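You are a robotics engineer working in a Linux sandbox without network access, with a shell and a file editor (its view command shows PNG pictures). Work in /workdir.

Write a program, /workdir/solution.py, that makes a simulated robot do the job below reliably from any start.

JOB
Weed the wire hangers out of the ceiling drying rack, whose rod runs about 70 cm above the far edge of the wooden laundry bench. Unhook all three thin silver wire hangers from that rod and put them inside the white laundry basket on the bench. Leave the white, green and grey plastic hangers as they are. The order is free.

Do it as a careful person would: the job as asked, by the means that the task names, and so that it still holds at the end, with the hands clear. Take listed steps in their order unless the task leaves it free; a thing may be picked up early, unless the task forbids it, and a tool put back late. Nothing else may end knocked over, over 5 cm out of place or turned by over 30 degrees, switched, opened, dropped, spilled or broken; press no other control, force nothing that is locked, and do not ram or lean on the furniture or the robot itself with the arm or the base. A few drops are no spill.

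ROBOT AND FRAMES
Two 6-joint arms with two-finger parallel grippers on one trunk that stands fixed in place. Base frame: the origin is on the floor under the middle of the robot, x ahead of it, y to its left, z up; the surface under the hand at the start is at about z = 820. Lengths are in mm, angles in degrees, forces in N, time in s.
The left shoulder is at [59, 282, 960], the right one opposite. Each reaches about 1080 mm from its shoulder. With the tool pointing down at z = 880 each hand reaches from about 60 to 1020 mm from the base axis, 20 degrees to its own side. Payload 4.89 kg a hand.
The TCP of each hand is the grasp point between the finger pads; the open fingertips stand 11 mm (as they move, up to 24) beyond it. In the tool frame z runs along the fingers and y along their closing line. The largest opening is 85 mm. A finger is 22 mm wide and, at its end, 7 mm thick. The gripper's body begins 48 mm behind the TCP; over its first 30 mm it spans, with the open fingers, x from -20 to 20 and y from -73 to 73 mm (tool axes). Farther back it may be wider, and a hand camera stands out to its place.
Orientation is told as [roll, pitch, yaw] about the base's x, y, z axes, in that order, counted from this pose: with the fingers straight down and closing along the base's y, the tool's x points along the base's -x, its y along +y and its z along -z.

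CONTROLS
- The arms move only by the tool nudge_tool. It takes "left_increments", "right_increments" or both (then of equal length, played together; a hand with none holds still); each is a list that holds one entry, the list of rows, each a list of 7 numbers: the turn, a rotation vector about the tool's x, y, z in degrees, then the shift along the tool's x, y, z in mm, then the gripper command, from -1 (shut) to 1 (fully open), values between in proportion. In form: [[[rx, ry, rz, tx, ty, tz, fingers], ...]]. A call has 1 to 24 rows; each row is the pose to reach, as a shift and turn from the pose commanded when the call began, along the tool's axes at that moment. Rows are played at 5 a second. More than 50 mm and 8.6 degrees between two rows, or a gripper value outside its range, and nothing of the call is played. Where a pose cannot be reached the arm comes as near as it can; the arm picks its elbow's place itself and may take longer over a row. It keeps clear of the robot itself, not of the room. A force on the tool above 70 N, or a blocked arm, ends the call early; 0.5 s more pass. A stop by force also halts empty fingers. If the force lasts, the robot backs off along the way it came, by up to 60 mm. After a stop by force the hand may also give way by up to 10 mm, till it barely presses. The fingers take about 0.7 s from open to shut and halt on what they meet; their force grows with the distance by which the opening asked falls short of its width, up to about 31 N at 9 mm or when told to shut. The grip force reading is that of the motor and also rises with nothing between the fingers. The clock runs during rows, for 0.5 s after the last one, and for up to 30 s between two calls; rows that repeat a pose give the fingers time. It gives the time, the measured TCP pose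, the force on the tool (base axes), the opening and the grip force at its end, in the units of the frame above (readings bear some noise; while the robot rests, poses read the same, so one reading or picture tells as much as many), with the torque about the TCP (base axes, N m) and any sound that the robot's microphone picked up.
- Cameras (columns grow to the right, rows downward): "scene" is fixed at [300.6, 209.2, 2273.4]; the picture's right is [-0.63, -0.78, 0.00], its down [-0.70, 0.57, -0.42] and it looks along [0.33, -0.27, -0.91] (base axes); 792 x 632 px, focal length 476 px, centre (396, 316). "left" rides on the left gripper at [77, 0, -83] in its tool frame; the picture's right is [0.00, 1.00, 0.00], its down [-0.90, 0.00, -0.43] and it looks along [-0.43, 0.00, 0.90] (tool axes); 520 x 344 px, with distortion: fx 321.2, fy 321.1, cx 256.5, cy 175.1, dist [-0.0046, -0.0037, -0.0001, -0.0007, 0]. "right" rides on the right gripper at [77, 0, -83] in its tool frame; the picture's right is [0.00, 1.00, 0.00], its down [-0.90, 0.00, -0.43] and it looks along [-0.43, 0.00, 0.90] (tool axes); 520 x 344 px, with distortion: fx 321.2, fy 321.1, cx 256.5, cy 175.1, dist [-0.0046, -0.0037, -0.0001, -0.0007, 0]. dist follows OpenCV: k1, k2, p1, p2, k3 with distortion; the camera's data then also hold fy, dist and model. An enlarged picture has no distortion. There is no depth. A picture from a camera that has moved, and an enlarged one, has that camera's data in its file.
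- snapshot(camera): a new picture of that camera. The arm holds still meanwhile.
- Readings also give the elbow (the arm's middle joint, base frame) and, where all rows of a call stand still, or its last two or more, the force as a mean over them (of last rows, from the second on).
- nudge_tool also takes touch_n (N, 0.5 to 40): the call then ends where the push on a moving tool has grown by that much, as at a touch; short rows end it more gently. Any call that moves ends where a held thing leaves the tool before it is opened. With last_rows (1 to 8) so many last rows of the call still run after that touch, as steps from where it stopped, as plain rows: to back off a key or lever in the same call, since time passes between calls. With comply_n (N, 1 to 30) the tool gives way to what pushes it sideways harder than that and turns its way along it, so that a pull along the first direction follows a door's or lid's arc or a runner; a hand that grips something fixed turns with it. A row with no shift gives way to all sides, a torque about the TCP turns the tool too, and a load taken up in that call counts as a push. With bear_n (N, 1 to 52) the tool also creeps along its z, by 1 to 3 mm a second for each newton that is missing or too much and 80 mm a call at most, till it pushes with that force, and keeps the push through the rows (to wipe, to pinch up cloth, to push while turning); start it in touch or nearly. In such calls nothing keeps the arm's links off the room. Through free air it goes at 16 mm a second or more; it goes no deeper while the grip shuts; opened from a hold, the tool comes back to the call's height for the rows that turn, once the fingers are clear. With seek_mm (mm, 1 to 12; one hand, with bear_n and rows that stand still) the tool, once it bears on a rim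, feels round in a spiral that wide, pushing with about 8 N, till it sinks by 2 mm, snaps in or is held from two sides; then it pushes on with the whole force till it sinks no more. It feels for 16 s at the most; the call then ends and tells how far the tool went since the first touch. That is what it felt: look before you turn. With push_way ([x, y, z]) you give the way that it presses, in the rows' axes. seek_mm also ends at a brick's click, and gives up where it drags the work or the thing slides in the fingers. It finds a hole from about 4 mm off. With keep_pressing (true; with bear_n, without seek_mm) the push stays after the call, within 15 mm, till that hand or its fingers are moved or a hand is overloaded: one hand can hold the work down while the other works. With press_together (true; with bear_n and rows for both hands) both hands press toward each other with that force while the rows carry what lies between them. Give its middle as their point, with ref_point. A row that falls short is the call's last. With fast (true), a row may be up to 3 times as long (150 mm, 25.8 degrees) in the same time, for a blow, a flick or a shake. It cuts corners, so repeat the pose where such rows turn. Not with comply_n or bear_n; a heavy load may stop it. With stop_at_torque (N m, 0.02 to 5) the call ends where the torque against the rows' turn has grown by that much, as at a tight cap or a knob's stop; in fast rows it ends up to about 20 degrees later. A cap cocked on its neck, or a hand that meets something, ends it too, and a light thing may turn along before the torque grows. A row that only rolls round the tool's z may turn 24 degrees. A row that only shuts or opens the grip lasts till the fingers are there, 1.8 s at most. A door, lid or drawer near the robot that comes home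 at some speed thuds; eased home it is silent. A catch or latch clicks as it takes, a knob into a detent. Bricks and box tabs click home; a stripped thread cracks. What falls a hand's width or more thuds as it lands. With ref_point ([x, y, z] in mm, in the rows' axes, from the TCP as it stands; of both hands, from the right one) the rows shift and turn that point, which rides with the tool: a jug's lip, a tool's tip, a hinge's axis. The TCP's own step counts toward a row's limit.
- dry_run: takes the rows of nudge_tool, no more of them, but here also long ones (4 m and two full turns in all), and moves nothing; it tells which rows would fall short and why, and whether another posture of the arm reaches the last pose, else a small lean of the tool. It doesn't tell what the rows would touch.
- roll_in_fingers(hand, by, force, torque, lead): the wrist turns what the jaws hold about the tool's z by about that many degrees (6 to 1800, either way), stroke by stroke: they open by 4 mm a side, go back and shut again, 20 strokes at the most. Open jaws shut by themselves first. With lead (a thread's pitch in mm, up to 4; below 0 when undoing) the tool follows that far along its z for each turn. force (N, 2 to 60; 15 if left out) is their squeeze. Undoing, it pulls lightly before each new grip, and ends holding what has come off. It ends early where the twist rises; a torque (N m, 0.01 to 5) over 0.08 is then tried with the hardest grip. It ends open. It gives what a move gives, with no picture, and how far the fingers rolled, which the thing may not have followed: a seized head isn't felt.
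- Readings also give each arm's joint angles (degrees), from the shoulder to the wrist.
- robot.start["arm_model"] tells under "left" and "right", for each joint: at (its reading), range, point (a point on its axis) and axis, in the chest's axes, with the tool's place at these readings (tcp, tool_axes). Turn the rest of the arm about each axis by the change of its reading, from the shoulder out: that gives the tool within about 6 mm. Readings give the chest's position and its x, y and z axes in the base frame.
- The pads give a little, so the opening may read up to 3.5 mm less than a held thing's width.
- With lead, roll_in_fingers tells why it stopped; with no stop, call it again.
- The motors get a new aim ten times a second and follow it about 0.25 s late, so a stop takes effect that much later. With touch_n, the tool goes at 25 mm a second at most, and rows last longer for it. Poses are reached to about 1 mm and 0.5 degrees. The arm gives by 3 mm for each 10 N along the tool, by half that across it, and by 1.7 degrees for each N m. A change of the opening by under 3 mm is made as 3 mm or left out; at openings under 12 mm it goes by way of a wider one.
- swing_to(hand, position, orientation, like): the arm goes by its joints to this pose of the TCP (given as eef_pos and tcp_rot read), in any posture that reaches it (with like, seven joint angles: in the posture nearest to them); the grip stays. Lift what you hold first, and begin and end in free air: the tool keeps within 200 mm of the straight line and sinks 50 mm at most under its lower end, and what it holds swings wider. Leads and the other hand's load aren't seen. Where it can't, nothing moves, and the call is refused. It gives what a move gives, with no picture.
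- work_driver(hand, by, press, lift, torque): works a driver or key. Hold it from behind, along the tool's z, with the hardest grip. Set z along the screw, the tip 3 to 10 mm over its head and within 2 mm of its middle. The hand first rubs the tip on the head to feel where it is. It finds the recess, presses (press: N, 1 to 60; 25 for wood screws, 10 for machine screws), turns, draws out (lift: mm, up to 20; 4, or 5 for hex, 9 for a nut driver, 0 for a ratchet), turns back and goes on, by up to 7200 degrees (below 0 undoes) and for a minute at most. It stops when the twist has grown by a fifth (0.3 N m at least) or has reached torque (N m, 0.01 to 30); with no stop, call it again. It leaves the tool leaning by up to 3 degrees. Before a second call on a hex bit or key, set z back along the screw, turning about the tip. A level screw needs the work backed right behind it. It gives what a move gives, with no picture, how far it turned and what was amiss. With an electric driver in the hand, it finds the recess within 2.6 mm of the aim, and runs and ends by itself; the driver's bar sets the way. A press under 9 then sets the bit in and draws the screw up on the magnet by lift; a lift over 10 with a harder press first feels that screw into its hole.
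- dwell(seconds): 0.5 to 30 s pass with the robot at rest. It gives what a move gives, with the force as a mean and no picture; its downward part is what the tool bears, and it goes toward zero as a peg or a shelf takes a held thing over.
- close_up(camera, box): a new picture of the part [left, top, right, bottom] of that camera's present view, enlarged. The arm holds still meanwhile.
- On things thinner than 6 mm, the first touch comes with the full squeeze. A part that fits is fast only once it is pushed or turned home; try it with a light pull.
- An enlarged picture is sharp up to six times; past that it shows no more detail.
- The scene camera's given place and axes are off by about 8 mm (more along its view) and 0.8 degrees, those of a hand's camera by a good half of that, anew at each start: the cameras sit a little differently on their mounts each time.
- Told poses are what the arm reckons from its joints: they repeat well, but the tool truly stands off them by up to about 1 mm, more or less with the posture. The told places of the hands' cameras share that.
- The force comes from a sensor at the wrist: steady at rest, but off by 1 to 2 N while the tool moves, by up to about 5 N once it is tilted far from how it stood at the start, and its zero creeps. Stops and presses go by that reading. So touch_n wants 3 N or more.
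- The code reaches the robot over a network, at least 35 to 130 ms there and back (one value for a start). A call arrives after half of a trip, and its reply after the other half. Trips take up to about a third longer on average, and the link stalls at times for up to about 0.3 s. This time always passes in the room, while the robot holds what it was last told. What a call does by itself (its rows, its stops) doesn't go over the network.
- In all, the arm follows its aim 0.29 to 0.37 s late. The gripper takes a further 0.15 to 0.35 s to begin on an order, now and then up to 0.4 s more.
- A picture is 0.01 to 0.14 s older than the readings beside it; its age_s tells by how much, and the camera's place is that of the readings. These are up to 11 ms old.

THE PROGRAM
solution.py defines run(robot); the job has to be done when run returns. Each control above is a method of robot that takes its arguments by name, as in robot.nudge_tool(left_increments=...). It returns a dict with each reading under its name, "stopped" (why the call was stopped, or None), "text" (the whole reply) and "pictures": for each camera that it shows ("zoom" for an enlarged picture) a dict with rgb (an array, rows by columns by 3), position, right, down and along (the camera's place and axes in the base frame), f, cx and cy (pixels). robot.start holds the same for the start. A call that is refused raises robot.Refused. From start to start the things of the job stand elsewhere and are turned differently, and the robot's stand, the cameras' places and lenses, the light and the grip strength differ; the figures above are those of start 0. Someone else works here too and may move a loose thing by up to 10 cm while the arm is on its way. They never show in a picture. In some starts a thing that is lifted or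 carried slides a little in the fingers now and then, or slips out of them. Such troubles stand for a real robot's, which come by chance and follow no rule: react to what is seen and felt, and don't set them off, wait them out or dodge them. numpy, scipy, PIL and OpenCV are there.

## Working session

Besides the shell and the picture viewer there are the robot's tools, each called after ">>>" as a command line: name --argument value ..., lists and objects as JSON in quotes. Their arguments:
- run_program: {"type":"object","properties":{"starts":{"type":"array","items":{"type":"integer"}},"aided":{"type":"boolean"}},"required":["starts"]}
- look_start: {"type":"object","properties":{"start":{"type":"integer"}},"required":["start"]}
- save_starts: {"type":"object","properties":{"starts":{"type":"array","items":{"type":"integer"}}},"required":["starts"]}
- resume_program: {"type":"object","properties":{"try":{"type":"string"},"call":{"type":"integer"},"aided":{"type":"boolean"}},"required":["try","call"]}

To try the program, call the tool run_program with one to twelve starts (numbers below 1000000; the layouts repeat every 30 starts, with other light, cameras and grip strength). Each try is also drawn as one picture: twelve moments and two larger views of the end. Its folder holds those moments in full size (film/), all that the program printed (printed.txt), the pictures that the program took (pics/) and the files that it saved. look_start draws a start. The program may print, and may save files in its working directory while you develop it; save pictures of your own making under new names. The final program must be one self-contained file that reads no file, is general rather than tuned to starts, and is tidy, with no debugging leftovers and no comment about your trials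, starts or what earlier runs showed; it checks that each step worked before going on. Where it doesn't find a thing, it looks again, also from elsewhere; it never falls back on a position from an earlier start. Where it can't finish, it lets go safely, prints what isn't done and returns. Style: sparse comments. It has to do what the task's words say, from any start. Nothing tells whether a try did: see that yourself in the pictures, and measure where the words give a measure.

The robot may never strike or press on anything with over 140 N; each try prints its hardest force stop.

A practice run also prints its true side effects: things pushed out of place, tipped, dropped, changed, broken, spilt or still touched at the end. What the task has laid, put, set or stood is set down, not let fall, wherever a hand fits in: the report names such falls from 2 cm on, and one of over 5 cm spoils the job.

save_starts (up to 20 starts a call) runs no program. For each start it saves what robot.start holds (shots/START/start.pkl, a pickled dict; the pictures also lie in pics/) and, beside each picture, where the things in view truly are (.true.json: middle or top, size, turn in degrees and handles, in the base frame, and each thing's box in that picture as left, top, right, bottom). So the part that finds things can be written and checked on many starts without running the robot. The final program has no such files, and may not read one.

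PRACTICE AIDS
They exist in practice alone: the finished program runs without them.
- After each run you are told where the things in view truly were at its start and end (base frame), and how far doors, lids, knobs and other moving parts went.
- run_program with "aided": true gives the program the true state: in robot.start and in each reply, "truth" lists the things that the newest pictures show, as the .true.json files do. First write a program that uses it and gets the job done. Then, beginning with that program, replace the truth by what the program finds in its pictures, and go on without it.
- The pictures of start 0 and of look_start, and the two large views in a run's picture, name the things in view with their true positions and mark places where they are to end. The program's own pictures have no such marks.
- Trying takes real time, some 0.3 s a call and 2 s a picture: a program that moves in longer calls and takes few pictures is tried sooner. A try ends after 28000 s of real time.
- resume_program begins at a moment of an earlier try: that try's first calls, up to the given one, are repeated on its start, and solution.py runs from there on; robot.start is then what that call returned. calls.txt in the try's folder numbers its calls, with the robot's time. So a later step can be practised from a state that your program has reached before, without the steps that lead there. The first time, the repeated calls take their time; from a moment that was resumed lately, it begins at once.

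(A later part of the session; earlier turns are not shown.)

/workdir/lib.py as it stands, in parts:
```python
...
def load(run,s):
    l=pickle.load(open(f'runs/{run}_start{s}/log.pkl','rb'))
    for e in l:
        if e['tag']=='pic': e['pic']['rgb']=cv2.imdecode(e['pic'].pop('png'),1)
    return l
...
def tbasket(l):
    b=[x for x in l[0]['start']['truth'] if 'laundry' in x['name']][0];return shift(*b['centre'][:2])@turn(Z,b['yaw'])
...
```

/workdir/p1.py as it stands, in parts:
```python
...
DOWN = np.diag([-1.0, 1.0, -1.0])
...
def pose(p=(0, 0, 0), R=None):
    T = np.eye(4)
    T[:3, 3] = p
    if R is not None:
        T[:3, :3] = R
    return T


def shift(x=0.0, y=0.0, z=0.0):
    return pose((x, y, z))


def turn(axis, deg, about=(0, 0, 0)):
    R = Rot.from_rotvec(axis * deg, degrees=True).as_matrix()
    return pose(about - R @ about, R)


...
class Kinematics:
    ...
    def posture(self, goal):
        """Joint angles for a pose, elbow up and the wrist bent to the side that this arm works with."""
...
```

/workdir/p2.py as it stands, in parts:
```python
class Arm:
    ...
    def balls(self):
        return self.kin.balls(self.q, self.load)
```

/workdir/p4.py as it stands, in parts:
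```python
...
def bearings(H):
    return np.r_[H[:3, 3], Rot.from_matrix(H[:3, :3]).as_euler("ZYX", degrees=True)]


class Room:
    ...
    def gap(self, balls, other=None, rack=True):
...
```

>>> run_program --starts '[0,1,2,3,4,5,7,9,15,17,21,27]' --aided true

```text
start 0: the program ran to its end; ended at 289 s after 142 calls; force stops 0; side effects: none; picture: runs/053_start0/film.png
truly, at the start (base frame, mm): wire hanger middle [940.0, -297.0, 1409.0], turned 4.0 degrees; laundry basket middle [530.0, -51.0, 955.0], turned -12.0 degrees; wire hanger middle [940.0, -210.0, 1409.0], turned 163.0 degrees; wire hanger middle [940.0, -141.0, 1409.0], turned -17.0 degrees; plastic hanger middle [940.0, 289.0, 1410.0], turned -175.0 degrees
truly, at the end (base frame, mm): wire hanger middle [465.0, 412.0, 828.0], turned 12.0 degrees; laundry basket middle [530.0, -51.0, 955.0], turned -12.0 degrees; wire hanger middle [371.0, 243.0, 826.0], turned -173.0 degrees; wire hanger middle [314.0, 208.0, 828.0], turned -137.0 degrees
truly, parts that move: right rack extension slides from -190 (shut) to 120 (open) mm: 0 at the start, 0 to 0 on the way, 0 at the end; drying rack slides from 0 (shut) to 850 (open) mm: -0 at the start, -0 to -0 on the way, -0 at the end
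Setback: the left hand missed a hook.
Setback: a hanger has slipped out of the left hand.
Setback: the left arm was stopped on its way.
Done: all 3 wire hangers lie in the basket.

start 1: the program ran to its end; ended at 272 s after 131 calls; force stops 0; side effects: wire hanger was dropped, not set down; picture: runs/053_start1/film.png
truly, at the start (base frame, mm): wire hanger middle [940.0, -397.0, 1409.0], turned 4.0 degrees; laundry basket middle [357.0, -420.0, 955.0], turned 89.0 degrees; wire hanger middle [940.0, -310.0, 1409.0], turned 163.0 degrees; wire hanger middle [940.0, -241.0, 1409.0], turned -17.0 degrees; plastic hanger middle [592.0, 415.0, 823.0], turned -90.0 degrees; plastic hanger middle [940.0, 289.0, 1410.0], turned 3.0 degrees; sponge middle [300.0, 300.0, 836.0]
truly, at the end (base frame, mm): wire hanger middle [302.0, 90.0, 822.0], turned 32.0 degrees; laundry basket middle [357.0, -420.0, 955.0], turned 89.0 degrees; wire hanger middle [495.0, -95.0, 823.0], turned 163.0 degrees; wire hanger middle [418.0, -89.0, 828.0], turned -135.0 degrees
truly, parts that move: right rack extension slides from -190 (shut) to 120 (open) mm: 0 at the start, 0 to 0 on the way, 0 at the end; drying rack slides from 0 (shut) to 850 (open) mm: -0 at the start, -0 to -0 on the way, -0 at the end
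Setback: a hanger has slipped out of the left hand.
Setback: the right arm was stopped on its way.
Setback: the left arm was stopped on its way.
Done: all 3 wire hangers lie in the basket.

start 2: the program ran to its end; ended at 262 s after 122 calls; force stops 0; side effects: none; picture: runs/053_start2/film.png
truly, at the start (base frame, mm): wire hanger middle [940.0, -297.0, 1409.0], turned 4.0 degrees; laundry basket middle [357.0, -157.0, 955.0], turned 90.0 degrees; wire hanger middle [940.0, -211.0, 1409.0], turned 163.0 degrees; wire hanger middle [940.0, -141.0, 1409.0], turned -17.0 degrees; plastic hanger middle [940.0, 289.0, 1410.0], turned -176.0 degrees
truly, at the end (base frame, mm): wire hanger middle [373.0, -162.0, 826.0], turned -71.0 degrees; laundry basket middle [356.0, -157.0, 955.0], turned 90.0 degrees; wire hanger middle [364.0, -168.0, 830.0], turned 92.0 degrees; wire hanger middle [677.0, -196.0, 822.0], turned -19.0 degrees
truly, parts that move: right rack extension slides from -190 (shut) to 120 (open) mm: 0 at the start, 0 to 0 on the way, 0 at the end; drying rack slides from 0 (shut) to 850 (open) mm: -0 at the start, -0 to -0 on the way, -0 at the end
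Setback: the left arm was stopped on its way.
A hanger slipped in the left hand inside the basket and was let go there.
Setback: the right arm was stopped on its way.
Done: all 3 wire hangers lie in the basket.

start 3: the program ran to its end; ended at 277 s after 131 calls; force stops 0; side effects: none; picture: runs/053_start3/film.png
truly, at the start (base frame, mm): wire hanger middle [940.0, -297.0, 1409.0], turned 4.0 degrees; laundry basket middle [380.0, -149.0, 955.0], turned -90.0 degrees; wire hanger middle [940.0, -210.0, 1409.0], turned 163.0 degrees; wire hanger middle [940.0, -141.0, 1409.0], turned -17.0 degrees; peg jaw middle [615.0, -391.0, 825.0], turned to -0.0 degrees (shut 0.0, open 16.0); clothes peg middle [609.0, -397.0, 825.0], turned -15.0 degrees; plastic hanger middle [940.0, 289.0, 1410.0], turned -175.0 degrees; clothes peg middle [692.0, -350.0, 825.0], turned -70.0 degrees
truly, at the end (base frame, mm): wire hanger middle [401.0, -145.0, 826.0], turned -91.0 degrees; laundry basket middle [380.0, -150.0, 955.0], turned -90.0 degrees; wire hanger middle [393.0, -143.0, 830.0], turned 86.0 degrees; wire hanger middle [396.0, -169.0, 834.0], turned -90.0 degrees
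truly, parts that move: peg jaw turns from 0 (shut) to 16 (open) degrees: -0 at the start, -0 to -0 on the way, -0 at the end; right rack extension slides from -190 (shut) to 120 (open) mm: 0 at the start, 0 to 0 on the way, 0 at the end; sock clip turns from 0 (shut) to 30 (open) degrees: -0 at the start, -0 to -0 on the way, -0 at the end; sock clip turns from 0 (shut) to 30 (open) degrees: -0 at the start, -0 to -0 on the way, -0 at the end; sock clip turns from 0 (shut) to 30 (open) degrees: -0 at the start, -0 to -0 on the way, -0 at the end; drying rack slides from 0 (shut) to 850 (open) mm: -0 at the start, -0 to -0 on the way, -0 at the end
A hanger slipped in the left hand inside the basket and was let go there.
Setback: the left hand missed a hook.
A hanger slipped in the left hand inside the basket and was let go there.
Done: all 3 wire hangers lie in the basket.

start 4: the program ran to its end; ended at 275 s after 140 calls; force stops 0; side effects: none; picture: runs/053_start4/film.png
truly, at the start (base frame, mm): wire hanger middle [940.0, -197.0, 1409.0], turned 4.0 degrees; laundry basket middle [358.0, -160.0, 955.0], turned -90.0 degrees; wire hanger middle [940.0, -110.0, 1409.0], turned 163.0 degrees; wire hanger middle [940.0, -41.0, 1409.0], turned -17.0 degrees; peg jaw middle [615.0, -322.0, 825.0], turned to -0.0 degrees (shut 0.0, open 16.0); clothes peg middle [609.0, -328.0, 825.0], turned -15.0 degrees; clothes peg middle [692.0, -281.0, 825.0], turned -70.0 degrees; peg jaw middle [700.0, -283.0, 825.0], turned to -0.0 degrees (shut 0.0, open 16.0)
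truly, at the end (base frame, mm): wire hanger middle [325.0, -152.0, 826.0], turned 116.0 degrees; laundry basket middle [358.0, -160.0, 955.0], turned -90.0 degrees; wire hanger middle [350.0, -166.0, 830.0], turned 94.0 degrees; wire hanger middle [392.0, -165.0, 834.0], turned -61.0 degrees
truly, parts that move: peg jaw turns from 0 (shut) to 16 (open) degrees: -0 at the start, -0 to -0 on the way, -0 at the end; peg jaw turns from 0 (shut) to 16 (open) degrees: -0 at the start, -0 to -0 on the way, -0 at the end; right rack extension slides from -190 (shut) to 120 (open) mm: 0 at the start, 0 to 0 on the way, 0 at the end; drying rack slides from 0 (shut) to 850 (open) mm: -0 at the start, -0 to -0 on the way, -0 at the end
Setback: a hanger has slipped out of the left hand.
Setback: the left hand missed a hook.
Setback: the left arm was stopped on its way.
Done: all 3 wire hangers lie in the basket.

start 5: the program ran to its end; ended at 279 s after 129 calls; force stops 0; side effects: none; picture: runs/053_start5/film.png
truly, at the start (base frame, mm): wire hanger middle [940.0, -297.0, 1409.0], turned 4.0 degrees; laundry basket middle [356.0, -250.0, 955.0], turned -90.0 degrees; wire hanger middle [940.0, -211.0, 1409.0], turned 163.0 degrees; wire hanger middle [940.0, -141.0, 1409.0], turned -17.0 degrees; plastic hanger middle [940.0, 289.0, 1410.0], turned -176.0 degrees
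truly, at the end (base frame, mm): wire hanger middle [449.0, 42.0, 926.0], turned 177.0 degrees; laundry basket middle [356.0, -250.0, 955.0], turned -90.0 degrees; wire hanger middle [840.0, -261.0, 844.0], turned 178.0 degrees; wire hanger middle [426.0, 38.0, 1010.0], turned 180.0 degrees
truly, parts that move: right rack extension slides from -190 (shut) to 120 (open) mm: 0 at the start, 0 to 0 on the way, 0 at the end; drying rack slides from 0 (shut) to 850 (open) mm: -0 at the start, -0 to -0 on the way, -0 at the end
Setback: the left arm was stopped on its way.
Setback: the right arm was stopped on its way.
Setback: the left arm was stopped on its way.
Done: all 3 wire hangers lie in the basket.

start 7: the program ran to its end; ended at 260 s after 124 calls; force stops 0; side effects: none; picture: runs/053_start7/film.png
truly, at the start (base frame, mm): wire hanger middle [940.0, -397.0, 1409.0], turned 4.0 degrees; laundry basket middle [352.0, -135.0, 955.0], turned 83.0 degrees; wire hanger middle [940.0, -310.0, 1409.0], turned 163.0 degrees; wire hanger middle [940.0, -241.0, 1409.0], turned -17.0 degrees; plastic hanger middle [592.0, 415.0, 823.0], turned -90.0 degrees; plastic hanger middle [940.0, 289.0, 1410.0], turned 3.0 degrees
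truly, at the end (base frame, mm): wire hanger middle [433.0, -14.0, 933.0], turned 7.0 degrees; laundry basket middle [356.0, -135.0, 955.0], turned 84.0 degrees; wire hanger middle [599.0, -303.0, 825.0], turned -128.0 degrees; wire hanger middle [412.0, -71.0, 948.0], turned 1.0 degrees
truly, parts that move: right rack extension slides from -190 (shut) to 120 (open) mm: 0 at the start, 0 to 0 on the way, 0 at the end; drying rack slides from 0 (shut) to 850 (open) mm: -0 at the start, -0 to -0 on the way, -0 at the end
Setback: the left arm was stopped on its way.
Setback: the right arm was stopped on its way.
Setback: the left hand missed a hook.
Done: all 3 wire hangers lie in the basket.

start 9: the program ran to its end; ended at 320 s after 136 calls; force stops 0; side effects: none; picture: runs/053_start9/film.png
truly, at the start (base frame, mm): wire hanger middle [940.0, -197.0, 1409.0], turned 4.0 degrees; laundry basket middle [380.0, -89.0, 955.0], turned -90.0 degrees; wire hanger middle [940.0, -110.0, 1409.0], turned 163.0 degrees; wire hanger middle [940.0, -41.0, 1409.0], turned -17.0 degrees
truly, at the end (base frame, mm): wire hanger middle [370.0, -85.0, 826.0], turned -97.0 degrees; laundry basket middle [381.0, -90.0, 955.0], turned -90.0 degrees; wire hanger middle [405.0, -88.0, 829.0], turned 89.0 degrees; wire hanger middle [395.0, -98.0, 836.0], turned -85.0 degrees
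truly, parts that move: right rack extension slides from -190 (shut) to 120 (open) mm: 0 at the start, 0 to 0 on the way, 0 at the end; drying rack slides from 0 (shut) to 850 (open) mm: -0 at the start, -0 to -0 on the way, -0 at the end
A hanger slipped in the left hand inside the basket and was let go there.
Setback: the hanger in the right hand was not seen.
Setback: the left hand missed a hook.
Done: all 3 wire hangers lie in the basket.

start 15: the program ran to its end; ended at 268 s after 125 calls; force stops 0; side effects: none; picture: runs/053_start15/film.png
truly, at the start (base frame, mm): wire hanger middle [940.0, -297.0, 1409.0], turned 4.0 degrees; laundry basket middle [336.0, -110.0, 955.0], turned 92.0 degrees; wire hanger middle [940.0, -210.0, 1409.0], turned 163.0 degrees; wire hanger middle [940.0, -141.0, 1409.0], turned -17.0 degrees; plastic hanger middle [940.0, 289.0, 1410.0], turned -175.0 degrees
truly, at the end (base frame, mm): wire hanger middle [375.0, -119.0, 826.0], turned -120.0 degrees; laundry basket middle [335.0, -110.0, 955.0], turned 92.0 degrees; wire hanger middle [256.0, 26.0, 953.0], turned -12.0 degrees; wire hanger middle [631.0, -134.0, 822.0], turned -28.0 degrees
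truly, parts that move: right rack extension slides from -190 (shut) to 120 (open) mm: 0 at the start, 0 to 0 on the way, 0 at the end; drying rack slides from 0 (shut) to 850 (open) mm: -0 at the start, -0 to -0 on the way, -0 at the end
Setback: the left arm was stopped on its way.
Setback: the left hand missed a hook.
Setback: the right arm was stopped on its way.
Done: all 3 wire hangers lie in the basket.

start 17: the program ran to its end; ended at 289 s after 143 calls; force stops 0; side effects: wire hanger was dropped, not set down; picture: runs/053_start17/film.png
truly, at the start (base frame, mm): wire hanger middle [940.0, -197.0, 1409.0], turned 4.0 degrees; laundry basket middle [407.0, -154.0, 955.0], turned -92.0 degrees; wire hanger middle [940.0, -110.0, 1409.0], turned 163.0 degrees; wire hanger middle [940.0, -41.0, 1409.0], turned -17.0 degrees
truly, at the end (base frame, mm): wire hanger middle [376.0, -184.0, 835.0], turned -71.0 degrees; laundry basket middle [407.0, -153.0, 955.0], turned -92.0 degrees; wire hanger middle [472.0, -28.0, 937.0], turned -173.0 degrees; wire hanger middle [446.0, -149.0, 851.0], turned -60.0 degrees
truly, parts that move: right rack extension slides from -190 (shut) to 120 (open) mm: 0 at the start, 0 to 0 on the way, 0 at the end; sock clip turns from 0 (shut) to 30 (open) degrees: -0 at the start, -0 to -0 on the way, -0 at the end; sock clip turns from 0 (shut) to 30 (open) degrees: -0 at the start, -0 to -0 on the way, -0 at the end; sock clip turns from 0 (shut) to 30 (open) degrees: -0 at the start, -0 to -0 on the way, -0 at the end; drying rack slides from 0 (shut) to 850 (open) mm: -0 at the start, -0 to -0 on the way, -0 at the end
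Setback: the left arm was stopped on its way.
Setback: the left arm was stopped on its way.
Setback: the left arm was stopped on its way.
Done: all 3 wire hangers lie in the basket.

start 21: the program ran to its end; ended at 256 s after 113 calls; force stops 0; side effects: none; picture: runs/053_start21/film.png
truly, at the start (base frame, mm): wire hanger middle [940.0, -297.0, 1409.0], turned 4.0 degrees; laundry basket middle [380.0, -145.0, 955.0], turned -90.0 degrees; wire hanger middle [940.0, -210.0, 1409.0], turned 163.0 degrees; wire hanger middle [940.0, -141.0, 1409.0], turned -17.0 degrees; peg jaw middle [615.0, -387.0, 825.0], turned to -0.0 degrees (shut 0.0, open 16.0); clothes peg middle [609.0, -393.0, 825.0], turned -15.0 degrees; plastic hanger middle [940.0, 289.0, 1410.0], turned -175.0 degrees; clothes peg middle [692.0, -346.0, 825.0], turned -70.0 degrees
truly, at the end (base frame, mm): wire hanger middle [363.0, -169.0, 826.0], turned -75.0 degrees; laundry basket middle [380.0, -146.0, 955.0], turned -90.0 degrees; wire hanger middle [382.0, -156.0, 830.0], turned 87.0 degrees; wire hanger middle [381.0, -157.0, 834.0], turned -95.0 degrees
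truly, parts that move: peg jaw turns from 0 (shut) to 16 (open) degrees: -0 at the start, -0 to -0 on the way, -0 at the end; right rack extension slides from -190 (shut) to 120 (open) mm: 0 at the start, 0 to 0 on the way, 0 at the end; drying rack slides from 0 (shut) to 850 (open) mm: -0 at the start, -0 to -0 on the way, -0 at the end
Setback: the hanger in the right hand was not seen.
A hanger slipped in the left hand inside the basket and was let go there.
Setback: the right arm was stopped on its way.
Done: all 3 wire hangers lie in the basket.

start 27: the program ran to its end; ended at 282 s after 129 calls; force stops 0; side effects: none; picture: runs/053_start27/film.png
truly, at the start (base frame, mm): wire hanger middle [940.0, -197.0, 1409.0], turned 4.0 degrees; laundry basket middle [380.0, -182.0, 955.0], turned -90.0 degrees; wire hanger middle [940.0, -110.0, 1409.0], turned 163.0 degrees; wire hanger middle [940.0, -41.0, 1409.0], turned -17.0 degrees; peg jaw middle [615.0, -424.0, 825.0], turned to -0.0 degrees (shut 0.0, open 16.0); clothes peg middle [609.0, -430.0, 825.0], turned -15.0 degrees
truly, at the end (base frame, mm): wire hanger middle [402.0, -177.0, 826.0], turned 72.0 degrees; laundry basket middle [380.0, -182.0, 955.0], turned -90.0 degrees; wire hanger middle [388.0, 49.0, 1025.0], turned -147.0 degrees; wire hanger middle [660.0, -26.0, 822.0], turned -32.0 degrees
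truly, parts that move: peg jaw turns from 0 (shut) to 16 (open) degrees: -0 at the start, -0 to -0 on the way, -0 at the end; right rack extension slides from -190 (shut) to 120 (open) mm: 0 at the start, 0 to 0 on the way, 0 at the end; drying rack slides from 0 (shut) to 850 (open) mm: -0 at the start, -0 to -0 on the way, -0 at the end
Setback: the left hand missed a hook.
Setback: a hanger has slipped out of the left hand.
Setback: the right arm was stopped on its way.
Done: all 3 wire hangers lie in the basket.
```

```bash
cd /workdir && cp old/final_v8.py solution.py && for s in 0 5 15 27; do echo == $s; grep -h -E "dropped|!! search|heard|sound" runs/053_start$s/log.txt | cut -c1-150; done; grep -h "!! search" runs/053_*/log.txt | cut -c12- | sort | uniq -c; cat > v1.py <<'EOF'
from lib import *
import sys
rows=[]
for s in map(int,sys.argv[2:]):
    l=load(sys.argv[1],s)
    idx=[k for k,e in enumerate(l) if e['tag']=='search']
    ims=[l[k-1]['pic']['rgb'] for k in idx][-8:]
    ims=[cv2.resize(i,(480,318)) for i in ims]
    rows+= [np.hstack(ims[:4]),np.hstack(ims[4:])]
cv2.imwrite('/tmp/v.png',np.vstack(rows)[...,::-1])
EOF
python v1.py 053 5 27
```

```text
== 0
 33   80.0 !! ['heard: thud']
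 34   81.1 !! dropped right [ 371.    41.9 1307.9] 0.0
 44   99.8 !! search left 600 60 the left hand cannot reach its goal
 49  106.2 !! search right 560 330 the right hand cannot reach its goal
 49  106.2 !! search right 600 60 the right hand cannot reach its goal
 49  106.2 !! search right 330 30 the right hand cannot reach its goal
 49  106.2 !! search right 300 290 the right hand cannot reach its goal
 80  170.0 !! ['heard: thud, thud, thud']
 81  171.3 !! dropped left [ 504.7  172.5 1372. ] 0.0
 90  193.5 !! search left 600 60 the left hand cannot reach its goal
 95  200.0 !! search right 560 330 the right hand cannot reach its goal
 95  200.0 !! search right 600 60 the right hand cannot reach its goal
 95  200.0 !! search right 330 30 the right hand cannot reach its goal
 95  200.0 !! search right 300 290 the right hand cannot reach its goal
131  276.7 !! ['heard: thud']
131  276.7 !! dropped left [ 480.3  146.7 1343.1] 0.0
136  282.0 !! search left 600 60 the left hand cannot reach its goal
141  288.4 !! search right 560 330 the right hand cannot reach its goal
141  288.4 !! search right 600 60 the right hand cannot reach its goal
141  288.4 !! search right 330 30 the right hand cannot reach its goal
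141  288.4 !! search right 300 290 the right hand cannot reach its goal
== 5
 42  101.7 !! ['heard: thud']
 42  101.7 !! dropped left [ 424.3   76.5 1338.5] 0.0
 47  108.9 !! search left 600 60 the left hand cannot reach its goal
 52  115.5 !! search right 560 330 the right hand cannot reach its goal
 52  115.5 !! search right 600 60 the right hand cannot reach its goal
 52  115.5 !! search right 330 30 the right hand cannot reach its goal
 52  115.5 !! search right 300 290 the right hand cannot reach its goal
 70  158.7 !! ['heard: thud']
 70  158.7 !! dropped right [ 632.6 -134.  1329.8] 0.0
 77  174.7 !! search left 600 60 the left hand cannot reach its goal
 82  181.3 !! search right 560 330 the right hand cannot reach its goal
 82  181.3 !! search right 600 60 the right hand cannot reach its goal
 82  181.3 !! search right 330 30 the right hand cannot reach its goal
 82  181.3 !! search right 300 290 the right hand cannot reach its goal
118  264.0 !! dropped left [ 405.1    1.4 1321.9] 0.0
123  271.2 !! search left 600 60 the left hand cannot reach its goal
128  277.9 !! search right 560 330 the right hand cannot reach its goal
128  277.9 !! search right 600 60 the right hand cannot reach its goal
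128  277.9 !! search right 330 30 the right hand cannot reach its goal
128  277.9 !! search right 300 290 the right hand cannot reach its goal
== 15
 41   96.3 !! ['heard: thud']
 41   96.3 !! dropped left [ 502.7  104.2 1379.2] 0.0
 46  105.0 !! search left 600 60 the left hand cannot reach its goal
 51  112.3 !! search right 560 330 the right hand cannot reach its goal
 51  112.3 !! search right 600 60 the right hand cannot reach its goal
 51  112.3 !! search right 330 30 the right hand cannot reach its goal
 51  112.3 !! search right 300 290 the right hand cannot reach its goal
 73  162.6 !! ['heard: thud']
 74  163.8 !! dropped right [ 372.1  -27.5 1306.5] 0.0
 88  186.8 !! search left 600 60 the left hand cannot reach its goal
 93  193.8 !! search right 560 330 the right hand cannot reach its goal
 93  193.8 !! search right 600 60 the right hand cannot reach its goal
 93  193.8 !! search right 330 30 the right hand cannot reach its goal
 93  193.8 !! search right 300 290 the right hand cannot reach its goal
112  242.9 !! ['heard: thud']
112  242.9 !! dropped right [ 545.7  -41.1 1308.6] 0.0
119  259.4 !! search left 600 60 the left hand cannot reach its goal
124  266.6 !! search right 560 330 the right hand cannot reach its goal
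124  266.6 !! search right 600 60 the right hand cannot reach its goal
124  266.6 !! search right 330 30 the right hand cannot reach its goal
124  266.6 !! search right 300 290 the right hand cannot reach its goal
== 27
 33   80.8 !! ['heard: thud']
 34   82.0 !! dropped right [ 321.1  -28.5 1307.9] 0.0
 44  101.0 !! search left 600 60 the left hand cannot reach its goal
 49  107.9 !! search right 560 330 the right hand cannot reach its goal
 49  107.9 !! search right 600 60 the right hand cannot reach its goal
 49  107.9 !! search right 330 30 the right hand cannot reach its goal
 49  107.9 !! search right 300 290 the right hand cannot reach its goal
 80  172.7 !! ['heard: thud']
 81  174.0 !! dropped left [ 462.9  107.8 1357.6] 0.0
 92  202.4 !! search left 600 60 the left hand cannot reach its goal
 97  209.3 !! search right 560 330 the right hand cannot reach its goal
 97  209.3 !! search right 600 60 the right hand cannot reach its goal
 97  209.3 !! search right 330 30 the right hand cannot reach its goal
 97  209.3 !! search right 300 290 the right hand cannot reach its goal
116  257.8 !! ['heard: thud']
116  257.8 !! dropped right [ 584.9   45.7 1320.2] 0.0
123  274.6 !! search left 600 60 the left hand cannot reach its goal
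128  281.4 !! search right 560 330 the right hand cannot reach its goal
128  281.4 !! search right 600 60 the right hand cannot reach its goal
128  281.4 !! search right 330 30 the right hand cannot reach its goal
128  281.4 !! search right 300 290 the right hand cannot reach its goal
     31 !! search left 600 60 the left hand cannot reach its goal
     29 !! search right 300 290 the right hand cannot reach its goal
     31 !! search right 330 30 the right hand cannot reach its goal
     31 !! search right 560 330 the right hand cannot reach its goal
     31 !! search right 600 60 the right hand cannot reach its goal
```

View /tmp/v.png

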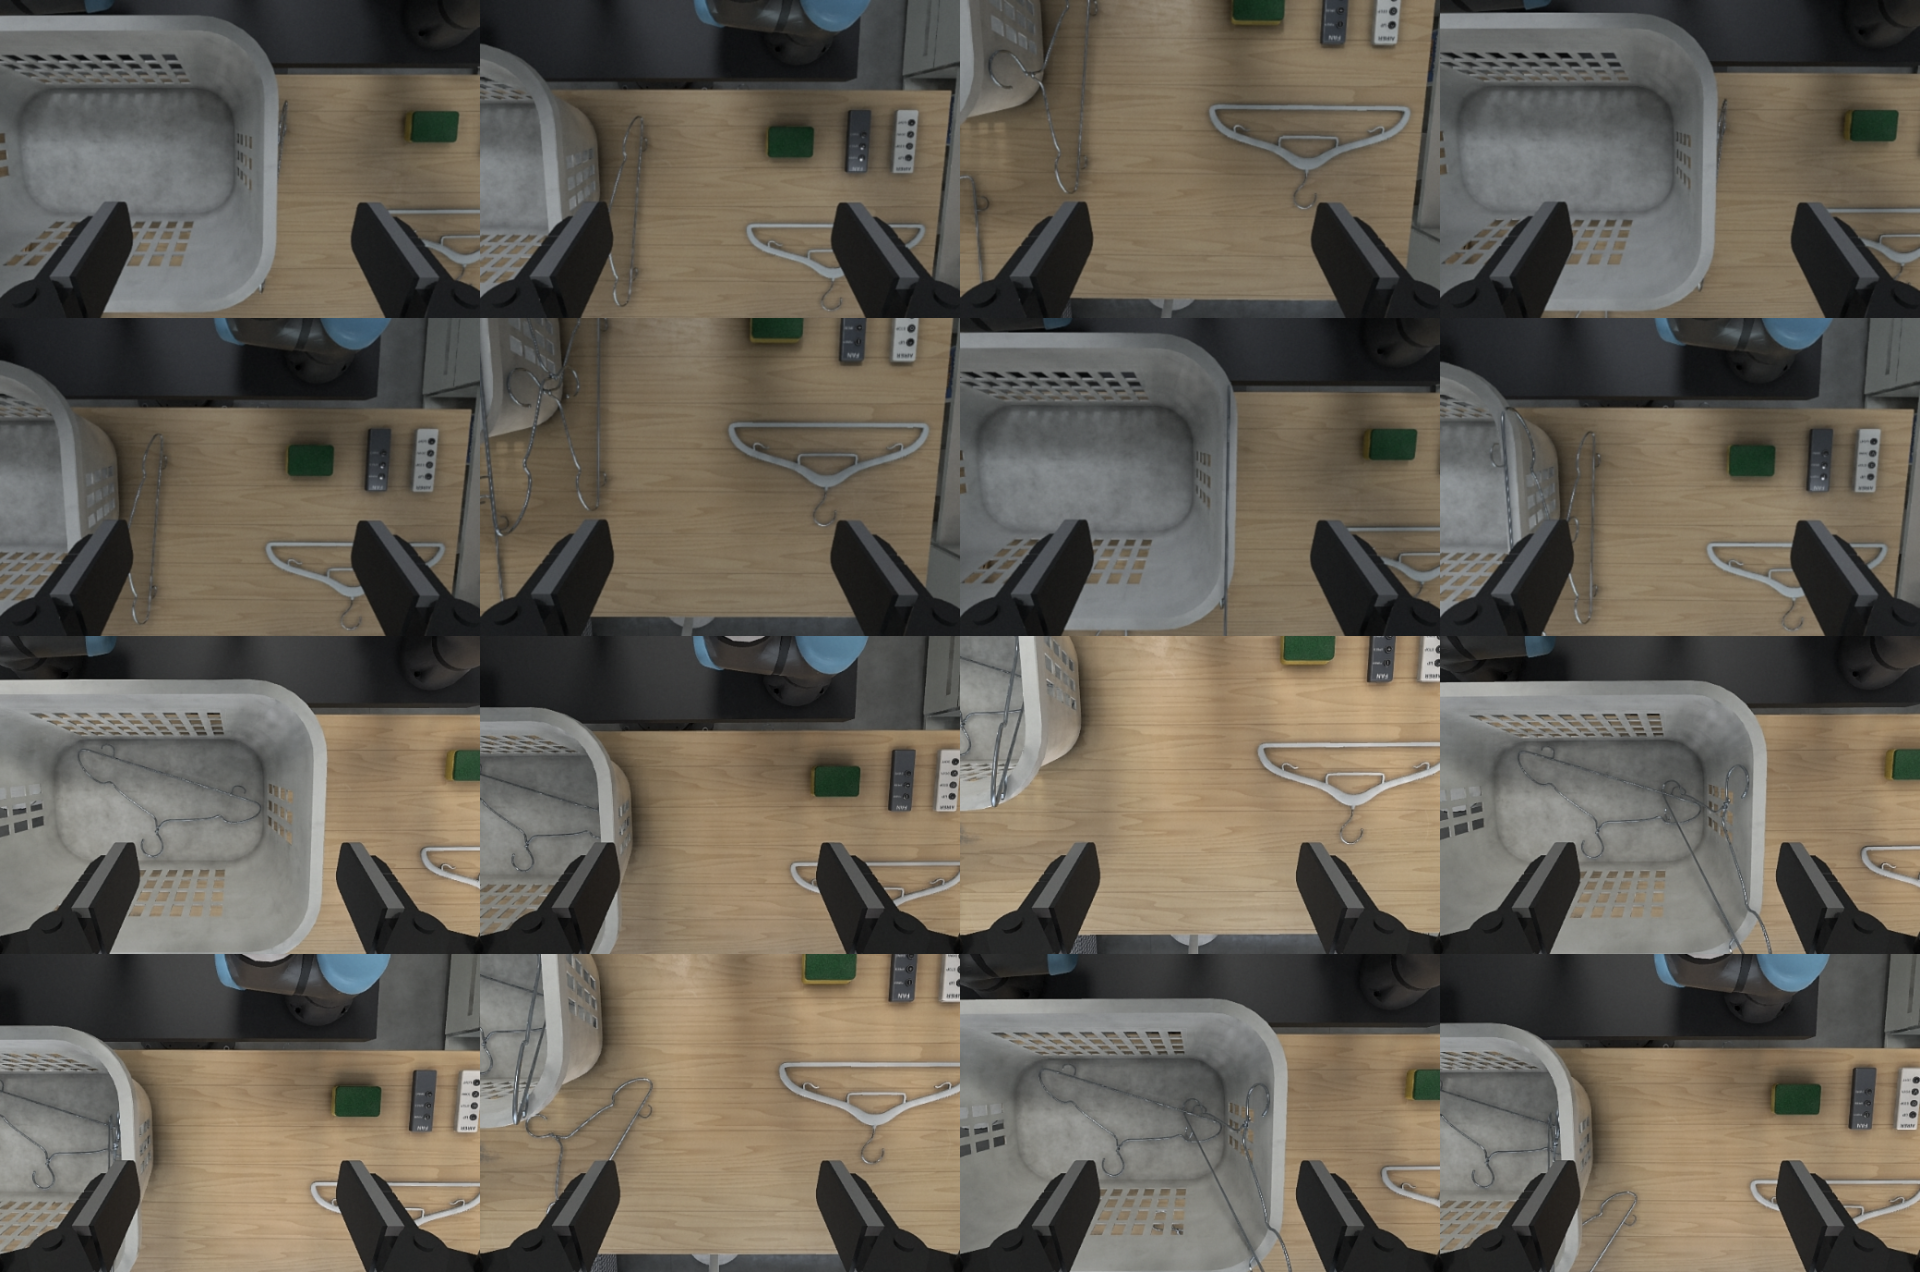

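```bash
cd /workdir && cat > v2.py <<'EOF'
from lib import *
for s in (27,5,0):
    l=load('053',s); st=l[0]['start']
    room=Room(); room.basket=tbasket(l); room.rod=np.array([940,1503.])
    L=Kinematics(st,'left'); R=Kinematics(st,'right'); R2=Kinematics(st,'right'); R2.bend=1.0; L2=Kinematics(st,'left'); L2.bend=-1.0
    print(s, bearings(room.basket))
    for x in range(860,200,-50):
        row=''
        for y in range(450,-501,-50):
            c=''
            for kin,ch in ((L,'L'),(L2,'l'),(R2,'R'),(R,'r')):
                best=-99
                for yaw in (0,90,180,270):
                    T=shift(x,y,845)@turn(Z,yaw)@pose(R=DOWN)
                    q=kin.posture(T)
                    if q is not None: best=max(best,room.gap(kin.balls(q)))
                c+= ch if best>5 else '.'
            row+=c+' '
        print(x,row)
EOF
python v2.py
```

```text
27 [ 380. -182.    0.  -90.    0.    0.]
860 L... L... L... L... L... L... L... L... L... .... .... .... .... .... .... .... .... .... .... .... 
810 L... L... L... L... L... L... L... L... L... L... .... .... .... .... .... .... .... .... .... .... 
760 L... L... L... L... L... L... L... L... L... L... L... L... .... .... .... .... .... .... .... .... 
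710 L... L... L... L... L... L... L... L... L... .... .... .... .... .... .... .... .... .... .... .... 
660 L... L... L... L... L... L... L... .... .... .... .... .... .... .... .... .... .... .... .... .... 
610 L... L... L... L... L... L... L... .... .... .... .... .... .... .... .... .... .... .... .... .... 
560 L... L... L... L... L... L... L... .... .... .... .... .... .... .... .... .... .... .... .... .... 
510 L... L... L... L... L... L... L... .... .... .... .... .... .... .... .... .... .... .... .... .... 
460 L... L... L... L... L... L... .... .... .... .... ..R. ..R. ..R. ..R. .... .... .... .... .... .... 
410 L... L... L... L... L... L... .... .... .... ..R. ..R. ..R. ..R. L.R. L... L... L... .... .... .... 
360 L... L... L... L... L... L... .... .... .... ..R. ..R. ..R. ..R. L... L... L... L... .... .... .... 
310 L... L... L... L... L... L... .... .... .... .... .... .... .... .... .... L... L... .... .... .... 
260 .... .... L... L... L... L... .... .... .... .... .... .... .... .... .... .... .... .... .... .... 
210 .... .... .... .... L... L... L... .... .... .... .... .... .... .... .... .... .... .... .... .... 
5 [ 356. -250.    0.  -90.    0.    0.]
860 L... L... L... L... L... L... L... L... L... L... .... .... .... .... .... .... .... .... .... .... 
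810 L... L... L... L... L... L... L... L... L... L... L... .... .... .... .... .... .... .... .... .... 
760 L... L... L... L... L... L... L... L... L... L... L... L... .... .... .... .... .... .... .... .... 
710 L... L... L... L... L... L... L... L... L... L... L... L... L... .... .... .... .... .... .... .... 
660 L... L... L... L... L... L... L... L... L... L... .... .... .... .... .... .... .... .... .... .... 
610 L... L... L... L... L... L... L... L... L... .... .... .... .... .... .... .... .... .... .... .... 
560 L... L... L... L... L... L... L... L... .... .... .... .... .... .... .... .... .... .... .... .... 
510 L... L... L... L... L... L... L... L... .... .... .... .... .... .... .... .... .... .... .... .... 
460 L... L... L... L... L... L... L... L... .... .... .... ..R. ..R. ..R. ..R. ..R. .... .... .... .... 
410 L... L... L... L... L... L... L... L... .... .... ..R. ..R. ..R. ..R. ..R. ..R. .... .... .... .... 
360 L... L... L... L... L... L... L... L... .... .... ..R. ..R. ..R. ..R. L.R. L... L... .... .... .... 
310 L... L... L.R. L... L... L... L... L... .... .... .... .... .... .... L... L... L... L... .... .... 
260 .... .... L.R. L... L... L... L... L... .... .... .... .... .... .... .... .... .... .... .... .... 
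210 .... ..R. ..R. .... L... L... L... L... .... .... .... .... .... .... .... .... .... .... .... .... 
0 [530. -51.   0. -12.   0.   0.]
860 L... L... L... L... L... L... L... .... .... .... .... .... .... .... .... .... ..R. ..R. ..R. ..R. 
810 L... L... L... L... L... L... L... .... .... .... .... .... .... .... .... .... ..R. ..R. ..R. ..R. 
760 L... L... L... L... L... L... .... .... .... .... .... .... .... .... .... .... ..R. ..R. ..R. ..R. 
710 L... L... L... L... L... L... .... .... .... ..R. .... .... .... .... .... .... ..R. ..R. ..R. ..R. 
660 L... L... L... L... L... L... .... .... .... .... .... .... .... .... .... .... ..R. ..R. ..R. ..R. 
610 L... L... L... L... L... L... .... .... .... .... .... .... L... .... .... .... ..R. ..R. ..R. ..R. 
560 L... L... L... L... L... .... .... .... ..R. .... .... .... L... .... .... .... ..R. ..R. ..R. ..R. 
510 L... L... L... L... L... .... .... .... ..R. .... .... .... L... .... .... ..R. ..R. ..R. ..R. ..R. 
460 L... L... L... L... L... .... .... .... ..R. .... .... .... L... .... .... ..R. ..R. ..R. ..R. ..R. 
410 L... L... L... L... L... .... .... .... ..R. .... .... L... .... .... .... ..R. ..R. ..R. ..R. ..R. 
360 L... L... L... L... L... .... .... .... .... .... .... .... .... .... .... ..R. ..R. ..R. ..R. ..R. 
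310 L... L... L... L... L... .... .... .... .... .... .... .... .... .... .... ..R. ..R. ..R. ..R. ..R. 
260 .... .... L... L... L... L... .... .... .... .... .... .... .... .... ..R. ..R. ..R. .... .... ..R. 
210 .... .... .... .... L... L... L... L... .... .... .... .... .... ..R. ..R. .... .... .... .... .... 
```

```bash
cd /workdir && ls -d runs/04[0-9]_* | tr '\n' ' ' | cut -c1-600; f=$(grep -l " tip " runs/*/log.txt | tail -2); for g in $f; do echo $g; grep -E " tip |down|flat|hold" $g | head -22 | cut -c1-150; done; python - <<'EOF'
from lib import *
l=load('053',3)
for e in l:
    if e['tag']=='pic' and e['n']<60: print(e['n'],e['r']['left_grip_width'],e['r']['left_contact_force'],e['r']['right_grip_width'],e['r']['right_contact_force'],e['r']['right_moment'])
print([t for t in l[0]['start']['truth'] if t['name']=='wire hanger'][0])
EOF
```

```text
runs/040_start164 runs/041_start164 runs/042_start164 runs/043_start164 runs/044_start164 runs/045_start164 runs/046_start164 runs/047_start120 runs/047_start123 runs/047_start137 runs/047_start139 runs/047_start148 runs/047_start151 runs/047_start164 runs/047_start48 runs/048_start168 runs/048_start169 runs/048_start170 runs/048_start171 runs/048_start172 runs/048_start173 runs/048_start174 runs/048_start175 runs/048_start176 runs/048_start177 runs/048_start181 runs/048_start194 runs/049_start180 runs/049_start182 runs/049_start183 runs/049_start184 runs/049_start185 runs/049_start186 runs/04
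runs/047_start164/log.txt
 40   92.1 hold 53.3 0.58 [-0.2 -0.7  0.1  0.4  0.4 -0.7] err [ 0.  -0.4  2.4] -0.6 17 [1115.0, 1447.0]
 44  107.0 hold 53.3 0.59 [-0.9 -0.1  0.2  1.8  1.8 -2.1] err [-0.8 -1.2  4.3] -0.3 11 [1117.0, 1416.0]
 47  117.8 down 0 rise -3
 48  117.8 hold 53.3 0.56 [-0.2 -0.2  0.2 -0.2  0.7 -1.7] err [-0.   0.2  3.4] -0.0 8 [823.0, 1041.0]
 50  119.1 hold 53.3 0.56 [ 0.   0.6  0.2 -0.1  1.5 -1. ] err [ 0.8 -0.6  2.7] -0.0 7 [823.0, 1042.0]
 51  120.4 tip 1 53.3 [0.8, -0.3, 1.0]
 52  121.5 tip 3 53.3 [1.0, -0.7, 0.4]
 53  122.6 tip 5 53.3 [0.1, -0.3, 0.9]
 54  123.7 tip 7 53.3 [0.5, -1.0, 0.0]
 55  124.8 tip 9 53.3 [0.5, -0.4, -0.3]
 56  126.3 tip 11 53.3 [0.5, -0.2, -0.1]
 57  127.9 tip 13 53.3 [0.3, -0.4, 0.2]
 58  129.4 tip 15 53.3 [0.3, 0.1, 0.1]
 59  131.0 tip 17 53.3 [0.8, -0.1, 0.6]
 60  132.5 tip 19 53.3 [-0.1, -0.4, 0.7]
 61  134.0 tip 21 53.3 [-0.4, 0.2, 0.6]
 62  135.6 tip 23 53.3 [-0.4, -0.5, 0.8]
 63  135.6 flat 26 53.3 [(82, [823.0, 857.0]), (0, [1299.0, 1519.0]), (0, [1299.0, 1519.0])]
100  214.6 hold 53.3 0.6 [-0.3 -2.9 -0.1  0.4 -0.  -0. ] err [-3.2  0.7  2. ] 0.5 12 [1146.0, 1447.0]
104  229.2 hold 52.4 0.55 [-0.8 -8.1 -0.2  0.1  1.3 -0.9] err [-1.6  0.5 -1.2] 0.2 4 [1136.0, 1387.0]
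107  240.3 down 8 rise 7
108  240.3 hold 52.1 0.44 [ 5.1 -7.3 -6.6  0.1  0.6 -2.5] err [-0.5  1.6 -3.5] -0.5 4 [823.0, 1043.0]
runs/047_start48/log.txt
 40   91.0 hold 53.0 0.62 [ 0.  -0.7  0.1 -0.9  0.7 -0.6] err [0.1 0.2 1.1] -0.2 16 [1120.0, 1445.0]
 44  106.1 hold 52.7 0.58 [-0.1  2.5  0.2 -2.   0.5 -1.6] err [0.5 0.7 1.1] 0.5 15 [1104.0, 1428.0]
 46  115.4 down -2 rise 1
 47  115.4 hold 52.7 0.59 [-0.3  2.9  0.2 -1.   0.8 -1. ] err [0.7 0.6 0.9] 0.5 8 [823.0, 1045.0]
 49  117.7 hold 53.0 0.59 [-0.5 -1.8  0.1 -0.8  1.6  0.5] err [ 0.2 -0.2  1.3] -0.4 9 [821.0, 1052.0]
 50  119.1 tip 1 53.0 [0.3, -0.4, 2.2]
 51  120.2 tip 3 53.0 [0.4, 0.6, 1.7]
 52  121.3 tip 5 53.0 [0.4, -0.3, 1.7]
 53  122.4 tip 7 53.0 [-0.1, -0.1, 1.9]
 54  123.5 tip 9 53.0 [0.3, 0.1, 1.5]
 55  125.0 tip 11 53.0 [-0.1, -0.3, 1.4]
 56  126.5 tip 13 53.0 [-0.1, 0.3, 1.0]
 57  128.2 tip 15 53.0 [-0.2, -0.2, 1.7]
 58  129.7 tip 17 53.0 [-0.5, -0.4, 0.8]
 59  131.2 tip 19 53.0 [-1.0, -0.7, 0.7]
 60  132.7 tip 21 53.0 [-0.7, 0.0, 0.5]
 61  134.3 tip 23 53.0 [-1.1, -1.0, 0.3]
 62  134.3 flat 28 53.0 [(82, [823.0, 859.0]), (0, [1299.0, 1519.0]), (0, [1299.0, 1519.0])]
 99  211.8 hold 53.0 0.58 [ 0.5 -0.3  0.5  0.9 -1.5  0.1] err [0.7 0.8 0.1] -0.6 12 [1143.0, 1445.0]
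103  226.6 hold 52.4 0.55 [-0.2 -8.8 -0.5  0.4 -0.6 -0.1] err [-2.   1.2 -2.4] -0.1 3 [1138.0, 1378.0]
105  237.1 down 9 rise 2
106  237.1 hold 52.4 0.53 [ 0.  -8.9 -0.6 -0.  -0.8 -0.9] err [-1.   0.6 -2.1] 0.7 8 [823.0, 1041.0]
2 85.2 [-0.1, 0.3, 0.0] 85.2 [0.2, -0.2, -0.8] [0.03, 0.02, 0.01]
4 85.2 [0.5, 0.4, -0.4] 85.2 [0.3, 0.9, -0.9] [-0.13, 0.03, 0.0]
5 85.2 [0.5, 0.4, -0.4] 85.2 [0.3, 0.9, -0.9] [-0.13, 0.03, 0.0]
10 85.2 [0.0, 0.2, -0.3] 85.2 [0.5, -1.0, 2.4] [0.11, 0.21, 0.19]
12 85.2 [0.2, 0.5, 0.2] 85.2 [0.1, -2.6, 2.9] [0.03, 0.23, 0.4]
14 85.2 [-0.1, 0.3, -0.3] 85.2 [0.2, -2.3, 3.1] [-0.2, 0.3, 0.36]
17 85.2 [0.2, 0.0, 0.8] 85.2 [-0.1, -2.4, 3.2] [-0.14, 0.33, 0.38]
21 85.2 [0.1, -0.2, 0.7] 4.1 [-0.9, -2.3, 3.0] [-0.14, 0.33, 0.36]
28 85.2 [0.7, -0.9, 1.4] 4.1 [-0.2, -1.9, 2.9] [-0.56, 0.51, 0.24]
30 85.2 [-0.3, 0.0, 0.4] 4.1 [0.0, -2.0, 2.5] [-0.54, 0.47, 0.26]
32 85.2 [0.0, -0.1, 1.2] 4.1 [0.5, -2.5, 2.3] [-0.54, 0.43, 0.37]
34 85.2 [0.7, -0.2, 0.6] 4.1 [-0.1, -1.9, 2.3] [-0.51, 0.46, 0.25]
40 53.2 [0.2, -0.5, 0.7] 85.2 [-1.6, -3.8, 3.8] [-0.51, 0.4, 0.26]
42 53.2 [0.8, 0.3, 1.0] 85.2 [-1.3, -4.3, 3.4] [-0.58, 0.33, 0.29]
49 70.4 [0.7, -0.2, 0.4] 85.2 [-0.9, -3.5, 3.4] [-0.49, 0.28, 0.25]
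52 85.2 [-0.6, 0.4, -0.3] 85.2 [-0.7, -0.8, 2.0] [0.09, 0.13, 0.19]
54 85.2 [-0.4, 0.1, -0.5] 85.2 [-0.8, -3.3, 3.1] [-0.01, 0.31, 0.54]
56 85.2 [-0.3, 0.8, -0.5] 85.2 [-0.1, -2.3, 3.5] [-0.22, 0.38, 0.36]
59 85.2 [0.3, -0.3, 0.3] 85.2 [-0.7, -2.9, 2.5] [-0.04, 0.24, 0.46]
{'name': 'wire hanger', 'centre': [940.0, -297.0, 1409.0], 'size': [423.0, 4.0, 220.0], 'yaw': 4.0, 'tilt': 0, 'foot_top_z': [1299.0, 1519.0]}
```

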